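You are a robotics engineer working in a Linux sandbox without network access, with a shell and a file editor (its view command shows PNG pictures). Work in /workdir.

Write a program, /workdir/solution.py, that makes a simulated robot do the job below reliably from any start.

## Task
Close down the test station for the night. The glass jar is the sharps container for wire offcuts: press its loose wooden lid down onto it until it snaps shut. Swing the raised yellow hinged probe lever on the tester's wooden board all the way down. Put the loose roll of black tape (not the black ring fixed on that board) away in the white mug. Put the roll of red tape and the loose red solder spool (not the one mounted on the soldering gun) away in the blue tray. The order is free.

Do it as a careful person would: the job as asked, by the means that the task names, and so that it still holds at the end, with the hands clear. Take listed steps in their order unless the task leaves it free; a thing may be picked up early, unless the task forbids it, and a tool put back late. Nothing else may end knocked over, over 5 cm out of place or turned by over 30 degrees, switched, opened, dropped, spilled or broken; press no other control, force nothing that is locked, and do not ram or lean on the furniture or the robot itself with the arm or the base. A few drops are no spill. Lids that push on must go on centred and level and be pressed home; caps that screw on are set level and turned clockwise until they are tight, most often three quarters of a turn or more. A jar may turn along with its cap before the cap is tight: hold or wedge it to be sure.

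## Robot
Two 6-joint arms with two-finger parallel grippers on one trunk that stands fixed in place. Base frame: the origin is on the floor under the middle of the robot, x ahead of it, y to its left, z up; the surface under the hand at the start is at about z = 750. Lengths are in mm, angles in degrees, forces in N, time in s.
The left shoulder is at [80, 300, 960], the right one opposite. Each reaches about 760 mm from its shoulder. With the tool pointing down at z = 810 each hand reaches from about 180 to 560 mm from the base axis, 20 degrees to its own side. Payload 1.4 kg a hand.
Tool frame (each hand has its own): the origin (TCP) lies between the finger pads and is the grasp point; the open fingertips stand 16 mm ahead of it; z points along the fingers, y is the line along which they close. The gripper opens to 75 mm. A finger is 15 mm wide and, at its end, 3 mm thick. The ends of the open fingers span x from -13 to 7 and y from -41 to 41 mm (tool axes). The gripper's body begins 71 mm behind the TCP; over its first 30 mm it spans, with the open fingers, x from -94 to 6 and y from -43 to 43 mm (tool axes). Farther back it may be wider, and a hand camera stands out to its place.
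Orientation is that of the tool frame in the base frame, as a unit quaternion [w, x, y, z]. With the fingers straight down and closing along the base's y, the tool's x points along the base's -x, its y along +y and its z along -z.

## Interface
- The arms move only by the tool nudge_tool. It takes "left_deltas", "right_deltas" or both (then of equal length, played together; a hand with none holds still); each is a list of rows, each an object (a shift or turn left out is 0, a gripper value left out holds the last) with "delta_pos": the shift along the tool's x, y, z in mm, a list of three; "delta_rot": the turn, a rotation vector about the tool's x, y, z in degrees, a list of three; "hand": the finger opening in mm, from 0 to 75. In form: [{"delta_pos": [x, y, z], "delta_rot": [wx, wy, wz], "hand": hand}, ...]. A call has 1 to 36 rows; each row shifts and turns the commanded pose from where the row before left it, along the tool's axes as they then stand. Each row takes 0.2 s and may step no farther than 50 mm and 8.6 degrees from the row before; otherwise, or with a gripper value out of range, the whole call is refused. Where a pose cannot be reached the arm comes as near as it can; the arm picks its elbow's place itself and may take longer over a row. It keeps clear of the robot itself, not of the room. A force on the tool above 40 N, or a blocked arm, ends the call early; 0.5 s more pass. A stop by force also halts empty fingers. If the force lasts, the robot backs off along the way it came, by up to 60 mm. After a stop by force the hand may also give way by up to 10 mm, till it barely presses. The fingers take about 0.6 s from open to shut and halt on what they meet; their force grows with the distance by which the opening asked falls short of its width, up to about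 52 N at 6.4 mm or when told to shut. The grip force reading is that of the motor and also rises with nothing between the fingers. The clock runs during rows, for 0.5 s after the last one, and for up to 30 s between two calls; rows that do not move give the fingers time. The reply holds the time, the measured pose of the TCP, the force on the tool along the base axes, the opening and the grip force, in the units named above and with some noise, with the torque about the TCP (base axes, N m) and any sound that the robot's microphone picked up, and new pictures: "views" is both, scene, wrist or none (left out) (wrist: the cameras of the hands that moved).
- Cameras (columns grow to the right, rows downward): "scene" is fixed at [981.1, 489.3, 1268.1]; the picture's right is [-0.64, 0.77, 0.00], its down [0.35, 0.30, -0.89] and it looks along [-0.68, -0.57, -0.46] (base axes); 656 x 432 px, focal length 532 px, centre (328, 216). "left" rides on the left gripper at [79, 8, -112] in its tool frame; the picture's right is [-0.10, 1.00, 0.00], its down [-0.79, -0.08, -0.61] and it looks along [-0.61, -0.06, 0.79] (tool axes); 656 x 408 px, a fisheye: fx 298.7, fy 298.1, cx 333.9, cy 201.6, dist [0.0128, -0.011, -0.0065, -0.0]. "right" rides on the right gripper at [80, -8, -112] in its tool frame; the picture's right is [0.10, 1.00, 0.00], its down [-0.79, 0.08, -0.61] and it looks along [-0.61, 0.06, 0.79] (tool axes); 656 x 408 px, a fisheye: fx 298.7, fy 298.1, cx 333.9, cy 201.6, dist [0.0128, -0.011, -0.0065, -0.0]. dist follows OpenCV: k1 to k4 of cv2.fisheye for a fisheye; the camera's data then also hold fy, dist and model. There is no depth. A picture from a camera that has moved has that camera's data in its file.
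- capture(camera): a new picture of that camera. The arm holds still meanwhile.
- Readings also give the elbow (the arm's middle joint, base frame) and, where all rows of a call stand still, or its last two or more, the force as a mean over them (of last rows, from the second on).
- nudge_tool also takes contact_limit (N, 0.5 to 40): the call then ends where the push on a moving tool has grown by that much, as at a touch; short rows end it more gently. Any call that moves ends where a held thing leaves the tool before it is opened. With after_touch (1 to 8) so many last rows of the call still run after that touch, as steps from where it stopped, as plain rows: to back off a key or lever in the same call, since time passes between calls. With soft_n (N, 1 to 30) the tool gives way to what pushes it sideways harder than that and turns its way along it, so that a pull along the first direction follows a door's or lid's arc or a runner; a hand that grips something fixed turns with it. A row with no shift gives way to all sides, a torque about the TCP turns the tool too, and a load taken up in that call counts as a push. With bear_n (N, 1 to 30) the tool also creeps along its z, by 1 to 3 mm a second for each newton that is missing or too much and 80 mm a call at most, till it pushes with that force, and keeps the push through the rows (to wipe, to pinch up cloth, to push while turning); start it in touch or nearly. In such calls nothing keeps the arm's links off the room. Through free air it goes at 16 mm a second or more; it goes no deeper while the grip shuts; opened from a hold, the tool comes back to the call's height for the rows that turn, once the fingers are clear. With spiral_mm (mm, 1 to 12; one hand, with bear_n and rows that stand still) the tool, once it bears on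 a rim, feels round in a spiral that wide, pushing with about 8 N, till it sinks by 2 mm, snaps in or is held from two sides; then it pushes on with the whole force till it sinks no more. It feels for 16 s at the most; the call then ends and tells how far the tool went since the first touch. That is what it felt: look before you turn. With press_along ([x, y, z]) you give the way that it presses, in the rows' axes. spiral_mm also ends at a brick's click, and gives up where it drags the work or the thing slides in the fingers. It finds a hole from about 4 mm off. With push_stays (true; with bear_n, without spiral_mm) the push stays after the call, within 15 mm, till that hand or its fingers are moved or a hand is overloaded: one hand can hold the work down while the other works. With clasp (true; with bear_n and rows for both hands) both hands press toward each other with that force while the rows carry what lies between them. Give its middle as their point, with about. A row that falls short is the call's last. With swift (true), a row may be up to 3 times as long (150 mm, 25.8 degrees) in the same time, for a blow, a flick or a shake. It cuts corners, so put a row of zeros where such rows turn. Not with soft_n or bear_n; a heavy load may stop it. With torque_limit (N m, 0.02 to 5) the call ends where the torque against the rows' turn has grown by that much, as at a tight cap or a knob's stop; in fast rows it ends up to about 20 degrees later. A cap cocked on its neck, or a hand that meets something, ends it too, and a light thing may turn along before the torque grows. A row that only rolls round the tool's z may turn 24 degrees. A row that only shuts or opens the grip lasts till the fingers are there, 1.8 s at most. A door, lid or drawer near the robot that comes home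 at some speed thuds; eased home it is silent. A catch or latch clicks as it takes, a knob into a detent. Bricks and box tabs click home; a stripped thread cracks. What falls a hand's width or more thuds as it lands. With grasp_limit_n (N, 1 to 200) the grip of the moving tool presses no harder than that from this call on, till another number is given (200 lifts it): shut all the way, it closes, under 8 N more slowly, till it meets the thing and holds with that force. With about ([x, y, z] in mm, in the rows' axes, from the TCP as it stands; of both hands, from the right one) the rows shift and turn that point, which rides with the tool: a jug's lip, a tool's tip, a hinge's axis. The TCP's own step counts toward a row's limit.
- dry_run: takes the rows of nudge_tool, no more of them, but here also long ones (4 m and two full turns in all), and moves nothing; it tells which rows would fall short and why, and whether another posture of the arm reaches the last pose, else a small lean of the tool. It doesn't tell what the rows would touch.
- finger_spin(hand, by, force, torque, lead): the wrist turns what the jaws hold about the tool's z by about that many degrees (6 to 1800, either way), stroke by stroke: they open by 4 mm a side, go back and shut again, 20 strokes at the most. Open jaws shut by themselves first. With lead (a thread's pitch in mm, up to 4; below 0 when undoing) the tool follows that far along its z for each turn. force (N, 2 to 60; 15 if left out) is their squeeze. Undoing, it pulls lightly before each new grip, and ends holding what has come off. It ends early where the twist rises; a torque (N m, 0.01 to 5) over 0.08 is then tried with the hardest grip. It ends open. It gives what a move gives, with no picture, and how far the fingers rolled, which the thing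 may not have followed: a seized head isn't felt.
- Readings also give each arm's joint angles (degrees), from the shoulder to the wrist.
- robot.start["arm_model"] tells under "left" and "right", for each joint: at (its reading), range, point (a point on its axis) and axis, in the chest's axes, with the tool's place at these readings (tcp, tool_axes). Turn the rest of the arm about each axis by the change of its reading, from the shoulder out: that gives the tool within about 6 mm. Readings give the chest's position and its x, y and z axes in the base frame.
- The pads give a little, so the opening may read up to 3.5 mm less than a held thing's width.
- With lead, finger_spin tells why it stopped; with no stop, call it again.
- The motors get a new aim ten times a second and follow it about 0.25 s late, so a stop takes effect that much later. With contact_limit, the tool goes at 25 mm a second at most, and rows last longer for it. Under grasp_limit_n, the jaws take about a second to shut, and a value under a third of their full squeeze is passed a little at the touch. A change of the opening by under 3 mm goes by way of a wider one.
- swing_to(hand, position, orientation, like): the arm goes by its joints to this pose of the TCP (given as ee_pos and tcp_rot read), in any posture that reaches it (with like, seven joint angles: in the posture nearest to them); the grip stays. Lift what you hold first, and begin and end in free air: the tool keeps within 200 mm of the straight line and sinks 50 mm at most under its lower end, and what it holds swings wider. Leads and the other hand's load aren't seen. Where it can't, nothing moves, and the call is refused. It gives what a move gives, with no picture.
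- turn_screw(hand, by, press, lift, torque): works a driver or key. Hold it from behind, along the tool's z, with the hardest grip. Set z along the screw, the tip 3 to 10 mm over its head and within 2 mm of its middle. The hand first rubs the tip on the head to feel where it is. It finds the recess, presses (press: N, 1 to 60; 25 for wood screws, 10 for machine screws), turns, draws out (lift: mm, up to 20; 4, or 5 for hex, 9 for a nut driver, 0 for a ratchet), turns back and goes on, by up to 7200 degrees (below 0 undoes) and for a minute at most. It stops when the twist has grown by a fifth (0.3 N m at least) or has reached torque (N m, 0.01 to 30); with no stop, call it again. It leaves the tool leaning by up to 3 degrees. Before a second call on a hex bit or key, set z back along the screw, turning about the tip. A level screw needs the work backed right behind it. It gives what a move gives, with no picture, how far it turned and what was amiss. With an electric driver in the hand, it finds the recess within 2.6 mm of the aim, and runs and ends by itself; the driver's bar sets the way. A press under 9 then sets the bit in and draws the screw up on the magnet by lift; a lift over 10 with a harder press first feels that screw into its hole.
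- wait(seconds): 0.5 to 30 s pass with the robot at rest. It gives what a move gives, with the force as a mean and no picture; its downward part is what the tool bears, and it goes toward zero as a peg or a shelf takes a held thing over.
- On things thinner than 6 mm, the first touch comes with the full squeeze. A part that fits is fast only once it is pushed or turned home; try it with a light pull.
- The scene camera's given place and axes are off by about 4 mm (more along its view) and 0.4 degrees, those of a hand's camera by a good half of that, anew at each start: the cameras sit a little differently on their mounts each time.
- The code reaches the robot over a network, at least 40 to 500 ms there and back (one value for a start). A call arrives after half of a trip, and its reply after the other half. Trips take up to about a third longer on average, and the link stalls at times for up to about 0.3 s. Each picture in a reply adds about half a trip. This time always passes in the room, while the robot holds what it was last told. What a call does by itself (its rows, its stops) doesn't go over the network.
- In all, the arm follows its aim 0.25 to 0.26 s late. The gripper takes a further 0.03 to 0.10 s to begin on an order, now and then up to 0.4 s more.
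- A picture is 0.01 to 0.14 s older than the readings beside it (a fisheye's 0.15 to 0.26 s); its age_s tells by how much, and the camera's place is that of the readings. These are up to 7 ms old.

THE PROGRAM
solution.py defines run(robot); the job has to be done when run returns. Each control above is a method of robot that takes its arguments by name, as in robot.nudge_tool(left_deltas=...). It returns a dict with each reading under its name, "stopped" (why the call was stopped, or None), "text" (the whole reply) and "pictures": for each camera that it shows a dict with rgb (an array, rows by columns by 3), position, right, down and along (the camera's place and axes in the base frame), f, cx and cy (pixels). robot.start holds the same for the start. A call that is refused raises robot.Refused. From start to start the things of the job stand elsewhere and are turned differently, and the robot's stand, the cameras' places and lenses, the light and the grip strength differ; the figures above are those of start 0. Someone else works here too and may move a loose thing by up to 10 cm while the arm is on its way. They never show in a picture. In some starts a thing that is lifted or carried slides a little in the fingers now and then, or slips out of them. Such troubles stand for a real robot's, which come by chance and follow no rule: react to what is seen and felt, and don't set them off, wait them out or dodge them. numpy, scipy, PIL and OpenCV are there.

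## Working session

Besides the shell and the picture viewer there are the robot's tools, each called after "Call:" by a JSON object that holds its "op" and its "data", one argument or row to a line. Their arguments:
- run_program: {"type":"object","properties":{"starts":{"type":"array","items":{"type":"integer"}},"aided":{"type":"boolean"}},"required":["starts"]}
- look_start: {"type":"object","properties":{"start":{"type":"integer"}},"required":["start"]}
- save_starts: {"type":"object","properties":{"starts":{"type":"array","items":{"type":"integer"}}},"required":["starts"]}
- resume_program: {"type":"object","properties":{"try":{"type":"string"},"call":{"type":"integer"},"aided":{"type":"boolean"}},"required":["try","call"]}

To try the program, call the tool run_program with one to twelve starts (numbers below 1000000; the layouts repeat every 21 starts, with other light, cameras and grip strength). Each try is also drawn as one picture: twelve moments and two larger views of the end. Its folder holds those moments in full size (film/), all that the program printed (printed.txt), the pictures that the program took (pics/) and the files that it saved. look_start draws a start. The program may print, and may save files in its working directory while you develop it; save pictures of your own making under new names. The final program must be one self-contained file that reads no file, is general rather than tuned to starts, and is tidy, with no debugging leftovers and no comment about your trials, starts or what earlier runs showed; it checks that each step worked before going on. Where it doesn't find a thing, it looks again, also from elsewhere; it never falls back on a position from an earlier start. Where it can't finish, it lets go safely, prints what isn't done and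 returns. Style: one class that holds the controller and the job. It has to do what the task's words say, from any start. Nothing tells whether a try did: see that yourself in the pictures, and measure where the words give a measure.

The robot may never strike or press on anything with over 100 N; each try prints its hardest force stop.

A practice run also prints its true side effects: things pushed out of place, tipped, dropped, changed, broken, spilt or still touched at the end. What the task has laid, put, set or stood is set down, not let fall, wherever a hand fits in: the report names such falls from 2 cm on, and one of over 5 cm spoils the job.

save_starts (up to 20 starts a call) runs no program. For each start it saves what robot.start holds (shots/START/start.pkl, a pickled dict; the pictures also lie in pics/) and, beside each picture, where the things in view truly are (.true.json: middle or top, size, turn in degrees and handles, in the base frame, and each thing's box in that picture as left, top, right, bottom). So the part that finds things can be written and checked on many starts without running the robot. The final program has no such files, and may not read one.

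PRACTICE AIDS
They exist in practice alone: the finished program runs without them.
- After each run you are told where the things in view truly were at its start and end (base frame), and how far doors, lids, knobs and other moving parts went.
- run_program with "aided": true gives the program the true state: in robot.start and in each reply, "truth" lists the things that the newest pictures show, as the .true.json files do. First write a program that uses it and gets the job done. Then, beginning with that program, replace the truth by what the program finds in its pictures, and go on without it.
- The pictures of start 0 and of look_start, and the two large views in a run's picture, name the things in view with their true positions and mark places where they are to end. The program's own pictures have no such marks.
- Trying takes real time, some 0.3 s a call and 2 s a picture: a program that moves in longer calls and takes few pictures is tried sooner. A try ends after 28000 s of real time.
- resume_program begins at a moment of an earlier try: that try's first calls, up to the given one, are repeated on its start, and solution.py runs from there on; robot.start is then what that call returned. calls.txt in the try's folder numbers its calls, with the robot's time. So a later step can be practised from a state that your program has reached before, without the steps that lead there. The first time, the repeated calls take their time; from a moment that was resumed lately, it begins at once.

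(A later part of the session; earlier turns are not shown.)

```bash
cd /workdir/dev; cat p2.py
```

```text
# ---------------------------------------------------------------------------- the things

# Each colour is a range of (red - green) / sum, of (green - blue) / sum and of brightness,
# the last as a multiple of the wooden table's.
COLOURS = {
    'red': ((0.17, 1.0), (-0.08, 0.11), (0.25, 9)),
    'blue': ((-1.0, -0.04), (-1.0, -0.06), (0.2, 9)),
    'yellow': ((0.04, 0.26), (0.2, 1.0), (0.3, 9)),
    'white': ((-0.03, 0.07), (-0.015, 0.07), (0.6, 9)),
    'black': ((-0.05, 0.09), (-0.05, 0.09), (-1, 0.85)),
    'dark': ((-1.0, 0.17), (-1.0, 1.0), (-1, 0.36)),
    'lit': ((-1.0, 1.0), (-1.0, 1.0), (0.85, 9)),
    'wood': ((0.03, 0.2), (0.075, 0.22), (0.4, 9)),
    'pale wood': ((0.02, 0.13), (0.085, 0.19), (1.17, 9)),
}
COLOUR_BLUR = (0.04, 0.04, 0.3)
LEVER_RAISED, LEVER_LENGTH = 95, 77.0  # the lever's angle when up, and from its hinge to its peg
TRAY_FLOOR = 3.5


def circle(radius, z, count=40, span=(0, 360)):
    angles = np.radians(np.linspace(*span, count, endpoint=False))
    return np.stack([radius * np.cos(angles), radius * np.sin(angles), np.full(count, float(z))], 1)


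def cylinder(radius, low, high):
    return np.concatenate([circle(radius, low), circle(radius, high)])


def make_shape(z, radius, height, edges, spots, turns=(0,), marks=None, slack=(0, 0, 0), **more):
    """A thing about its own origin, which rests at z above the table. Edges are convex outlines with a
    colour inside (1) or outside (-1) of them. Spots have or lack a colour, and their x points to the
    camera. A search starts from each of the turns, or from those in which the marks show their colour
    best, and may rotate the shape about the base axes by about the slack."""
    return SimpleNamespace(z=TABLE + z, radius=radius, height=height, edges=edges, spots=spots, marks=marks,
                           turns=np.array([rot([0, 0, turn]) for turn in turns]), slack=np.array(slack, float), **more)


def tape_shape(colour):
    return make_shape(
        9.5, 31.0, 19.0, weight=0.4,
        edges=[(cylinder(31, -9.5, 9.5), colour, 1), (circle(20.5, 9.5), colour, -1)],
        spots=[(circle(26, 9.5, 12), colour, True), (circle(19, 9.5, 12), colour, False),
               (circle(40, -9.5, 8, (-90, 110)), colour, False),
               (np.r_[circle(5, 9.5, 3), circle(11, 9.5, 8)], 'lit', False)])


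def lever_shape(angle):
    """The lever about its hinge, with the tester's white panel beside it: y is the hinge's axis,
    and the lever swings down toward x."""
    swing = rot([0, -angle, 0])
    return make_shape(
        28.0, 30.0, 120.0, turns=range(0, 360, 8), slack=(0, 0, 8), angle=angle,
        edges=[(box_points((4, 80.5), (-9.4, 9.4), (-2.6, 2.6)) @ swing.T, 'yellow', 1),
               ((cylinder(5.4, 4, 26) + [LEVER_LENGTH, 0, 0]) @ swing.T, 'black', 1),
               (box_points((-86.5, -12.5), (-212.5, -45), [34.5]), 'white', 1)],
        spots=[(box_points([0], [0], range(15, 80, 10)), 'yellow', True),
               (box_points([0], (-24, 24), (15, 35, 55)), 'yellow', False)],
        marks=(box_points((-76, -62, -36, -22), range(-200, -50, 16), [34.5]), 'white'))


def fingers_shape(opening):
    ends = FINGER[FINGER[:, 0] >= -20]
    return SimpleNamespace(edges=[(finger_points(opening, side, ends), 'black', 1) for side in (1, -1)])


SHAPES = {
    'red tape': tape_shape('red'),
    'black tape': tape_shape('black'),
    'spool': make_shape(
        14.0, 27.0, 28.0, weight=1.8,
        edges=[(cylinder(27, 12, 14), 'red', 1), (cylinder(27, -14, 14), 'red', 1)],
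        spots=[(circle(9, 14, 6), 'red', True), (circle(19, 14, 10), 'red', True),
               (circle(38, 14, 8, (70, 320)), 'red', False)]),
    'mug': make_shape(
        47.5, 39.0, 95.0,
        edges=[(cylinder(38.7, -44, 47), 'white', 1), (circle(38.7, 47), 'white', 1)],
        spots=[(box_points([0], (-28, 0, 28), (-25, 0, 25, 45)), 'white', True),
               (box_points([0], (-50, 50), (-30, 0, 30)), 'white', False)]),
    'lid': make_shape(
        91.0, 46.0, 122.0, slack=(12, 12, 0),
        edges=[(circle(44, 12), 'pale wood', 1), (np.r_[cylinder(45, -2.5, 10.5), circle(43, 12.5)], 'wood', 1)],
        spots=[(np.r_[circle(14, 12, 4), circle(30, 12, 10)], 'pale wood', True),
               (circle(66, 12, 10, (50, 339)), 'pale wood', False)]),
    'tray': make_shape(
        15.0, 115.0, 30.0, turns=range(0, 180, 30), slack=(0, 0, 12),
        edges=[(np.r_[box_points((-94, 94), (-64, 64), [15]), box_points((-90, 90), (-60, 60), [-15])], 'blue', 1)],
        spots=[(np.r_[circle(30, 0, 6), circle(58, 0, 14)], 'blue', True), (circle(125, 0, 12), 'blue', False)]),
    'lever': lever_shape(LEVER_RAISED),
}
# The middle line of the mug's handle, for each direction in which it may point.
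HANDLES = np.array([np.array([(52, 0, 33), (63, 0, 28), (70, 0, 18), (71, 0, 5), (66, 0, -8), (56, 0, -17)])
                    @ rot([0, 0, turn]).T for turn in range(0, 360, 6)])
TRAY_RIM = np.r_[box_points(np.linspace(-93, 93, 19), (-63, 63), [0]),
                 box_points((-93, 93), np.linspace(-53, 53, 11), [0])]

# ---------------------------------------------------------------------------- vision


def project(view, points):
    """Pixels of points, in a pinhole or a fisheye camera."""
    x, y, z = np.moveaxis((points - view.position) @ view.axes.T, -1, 0)
    if view.dist is None:
        scale = 1 / np.maximum(z, 1e-3)
    else:
        radius = np.hypot(x, y) + 1e-9
        angle = np.arctan2(radius, z)
        scale = angle * np.polyval([*view.dist[::-1], 1], angle ** 2) / radius
    return np.stack([x * scale, y * scale], -1) * view.focal + view.centre


def sample(image, pixels):
    """Interpolated values at a two-dimensional array of pixels; zero outside the picture."""
    return cv2.remap(image, np.clip(pixels, -9, 9999).astype(np.float32), None, cv2.INTER_LINEAR)


def make_view(picture):
    """A picture with its camera, a map of each colour and a map of where it shows the scene."""
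    rgb = cv2.GaussianBlur(picture['rgb'].astype(np.float32), (0, 0), 0.7)
    view = SimpleNamespace(
        position=np.array(picture['position'], float), rgb=rgb, dist=picture.get('dist'),
        axes=np.array([picture['right'], picture['down'], picture['along']], float),
        focal=np.array([picture['f'], picture.get('fy', picture['f'])]),
        centre=np.array([picture['cx'], picture['cy']]))
    total = rgb.sum(2)
    reddish, yellowish = np.moveaxis(-np.diff(rgb, axis=2), 2, 0) / (total + 30)
    wooden = (reddish > 0.03) & (reddish < 0.2) & (yellowish > 0.1)
    features = (reddish, yellowish, total / np.median(total[wooden] if wooden.any() else total))
    view.colour = {}
    for name, ranges in COLOURS.items():
        inside = [np.minimum(feature - low, high - feature) / blur
                  for feature, (low, high), blur in zip(features, ranges, COLOUR_BLUR)]
        view.colour[name] = np.clip(np.min(inside, 0) + 0.5, 0, 1).astype(np.float32)
    view.colour['black'] = np.maximum(view.colour['black'], view.colour['dark'])
    view.seen = np.ones(total.shape, np.float32)
    if view.dist is not None:
        rows, columns = np.indices(total.shape)
        view.seen[np.hypot(columns - view.centre[0], rows - view.centre[1]) > 1.06 * view.focal[0]] = 0
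    return view


def cover(view, points):
    """Mark the part of a picture that a convex body hides."""
    hull = cv2.convexHull(project(view, points).round().astype(np.int32))
    cv2.fillConvexPoly(view.seen, hull, 0)
    cv2.polylines(view.seen, [hull], True, 0, 5)


def colour_share(view, points, colour, wanted, hidden=None):
    """For each row of points, the share that has, or lacks, a colour. Hidden points count in part."""
    hidden = hidden or (0.3 if wanted else 0.8)
    pixels = project(view, points)
    seen, has = sample(view.seen, pixels), sample(view.colour[colour], pixels)
    return ((has if wanted else 1 - has) * seen + hidden * (1 - seen)).mean(1)


def spot_score(view, shape, positions):
    """How well the colours fit the shape at each of the positions, from 0 to 1."""
    toward = (view.position - positions) * [1, 1, 0]
    toward /= np.linalg.norm(toward, axis=1, keepdims=True) + 1e-9
    frames = np.stack([toward, np.cross(UP, toward), np.broadcast_to(UP, toward.shape)], 1)
    return np.prod([colour_share(view, positions[:, None] + points @ frames, colour, wanted)
                    for points, colour, wanted in shape.spots], 0)


def likely_turns(view, shape, position):
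    """The axes with which a shape at a position best shows its marks."""
    if shape.marks is None:
        return shape.turns
    points, colour = shape.marks
    shares = colour_share(view, position + points @ shape.turns.transpose(0, 2, 1), colour, True)
    return shape.turns[np.argsort(shares)[-4:]]


def slid_tray(view, position, axes):
    """The best fit of the tray at the place near a position where its blue inside ends at its rim."""
    steps = np.arange(-108, 109, 6.0)
    places, rim = position + box_points(steps, steps, [0]), TRAY_RIM @ axes.T
    inside = colour_share(view, places[:, None] + 0.9 * rim + 15 * UP, 'blue', True, hidden=0.8)
    outside = colour_share(view, places[:, None] + 1.14 * rim + 15 * UP, 'blue', False)
    return fit_shape(view, SHAPES['tray'], places[(inside * outside).argmax()], axes, [7, 7, 2, 1, 1, 6])


def handle_evidence(view, centre):
    """For each way that a mug's handle may point: how much more than what lies beyond it is white."""
    cover(view, centre + cylinder(41, -48, 49))
    pixels, beyond = project(view, centre + HANDLES), project(view, centre + HANDLES * [1.3, 1.3, 1.5])
    white, white_beyond = sample(view.colour['white'], pixels), sample(view.colour['white'], beyond)
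    return ((white * (1 - white_beyond) - 0.3 * (1 - white)) * sample(view.seen, pixels)).mean(1)


def outline(view, vertices, count):
    """Evenly spaced points on the silhouette of a convex body, with its outward normals in the picture."""
    pixels = project(view, vertices)
    order = cv2.convexHull(pixels.astype(np.float32), returnPoints=False).ravel()
    order = np.append(order, order[0])
    length = np.r_[0, np.cumsum(np.linalg.norm(np.diff(pixels[order], axis=0), axis=1))]
    along = (np.arange(count) + 0.5) / count * length[-1]
    points, behind, ahead = (np.stack([np.interp(along + shift, length, c) for c in vertices[order].T], 1)
                             for shift in (0, -1, 1))
    tangents = project(view, ahead) - project(view, behind)
    normals = tangents[:, ::-1] * [1, -1]
    return points, normals / (np.linalg.norm(normals, axis=1, keepdims=True) + 1e-9)


def edge_profiles(view, shape, position, axes, reach):
    """For points on the shape's outlines: how much the picture looks like that edge at each half
    pixel along the normal, whether the point is in view, and how a shift or turn would move it."""
    offsets = np.arange(-2 * reach - 4, 2 * reach + 5) / 2
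    profiles, seen, slopes = [], [], []
    for index, (vertices, colour, side) in enumerate(shape.edges):
        points, normals = outline(view, position + vertices @ axes.T, 40 if index else 80)
        normals = normals * side
        pixels = project(view, points)
        line = pixels[:, None] + offsets[:, None] * normals[:, None]
        rgb, has, clear = (sample(image, line) for image in (view.rgb, view.colour[colour], view.seen))
        contrast = np.linalg.norm(rgb[:, 6:-2] - rgb[:, 2:-6], axis=2)
        profiles.append(has[:, :-8] * (1 - 0.5 * has[:, 8:]) * contrast / (contrast + 20) * clear[:, 4:-4])
        seen.append(clear[:, len(offsets) // 2])
        shift = np.stack([((project(view, points + e) - pixels) * normals).sum(1) for e in np.eye(3)], 1)
        slopes.append(np.c_[shift, np.radians(np.cross(points - position, shift))])
    return np.concatenate(profiles), np.concatenate(seen), np.concatenate(slopes)


def fit_shape(view, shape, position, axes, doubt):
    """Shift and turn a shape till its outlines lie on the picture's edges (cross-entropy search).
    The doubt tells how far off it may be along and about the base axes."""
    rng = np.random.default_rng(0)
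    doubt = np.maximum(doubt, 1e-3)
    moved, covariance, reach = np.zeros(6), np.diag(doubt ** 2), 40
    for _ in range(10):
        profiles, seen, slopes = edge_profiles(view, shape, position, axes, reach)
        steps = rng.multivariate_normal(np.zeros(6), covariance, 900, check_valid='ignore')
        moves = steps @ slopes.T
        blur = np.median(moves.std(0))
        profiles = gaussian_filter1d(profiles, max(0.5 * blur, 0.7), axis=1)
        bins = np.clip(np.rint(2 * (moves + reach)), 0, 4 * reach).astype(int)
        merit = profiles[np.arange(len(slopes)), bins].mean(1)
        merit *= 1 - 0.008 * np.square((moved + steps) / doubt).sum(1)
        best = steps[np.argsort(merit)[-40:]]
        step, covariance = best.mean(0), 1.8 * np.cov(best.T)
        position, axes, moved = position + step[:3], rot(step[3:]) @ axes, moved + step
        reach = int(np.clip(3 * blur + 3, 4, 40))
    profiles, seen, _ = edge_profiles(view, shape, position, axes, 1)
    return SimpleNamespace(position=position, axes=axes, seen=seen.mean(),
                           score=profiles.max(1).sum() / max(seen.sum(), 0.45 * len(seen)))


def find_shape(view, shape, centre, radius, height_doubt):
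    """Fits of a shape at the likeliest places within a radius of the centre, best first.
    Places seen at a grazing angle and fits that are sunk into the table are left out."""
    steps = np.arange(-radius, radius + 1, 6.0)
    places = box_points(centre[0] + steps, centre[1] + steps, [shape.z])
    steep = np.linalg.norm(places[:, :2] - view.position[:2], axis=1) < 2.6 * (view.position[2] - TABLE)
    places = places[steep & (np.linalg.norm(places[:, :2] - centre[:2], axis=1) <= radius)]
    if len(places) == 0:
        return []
    scores = spot_score(view, shape, places)
    spread, lean = max(shape.radius / 5, height_doubt), 0.3 * height_doubt
    doubt = np.array([spread, spread, height_doubt, *np.hypot(shape.slack, (lean, lean, 0))])
    floor, fits = max(0.12, 0.4 * scores.max()), []
    while scores.max() > floor and len(fits) < 4:
        place = places[scores.argmax()]
        scores[np.linalg.norm(places - place, axis=1) < max(shape.radius, 40)] = 0
        fit = max((fit_shape(view, shape, place, axes, doubt) for axes in likely_turns(view, shape, place)),
                  key=lambda fit: fit.score)
        fit.score *= np.sqrt(spot_score(view, shape, fit.position[None])[0]) * min(1, fit.seen / 0.55)
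        if fit.position[2] > shape.z - 5 - 3 * height_doubt:
            fits.append(fit)
    return sorted(fits, key=lambda fit: -fit.score)
```

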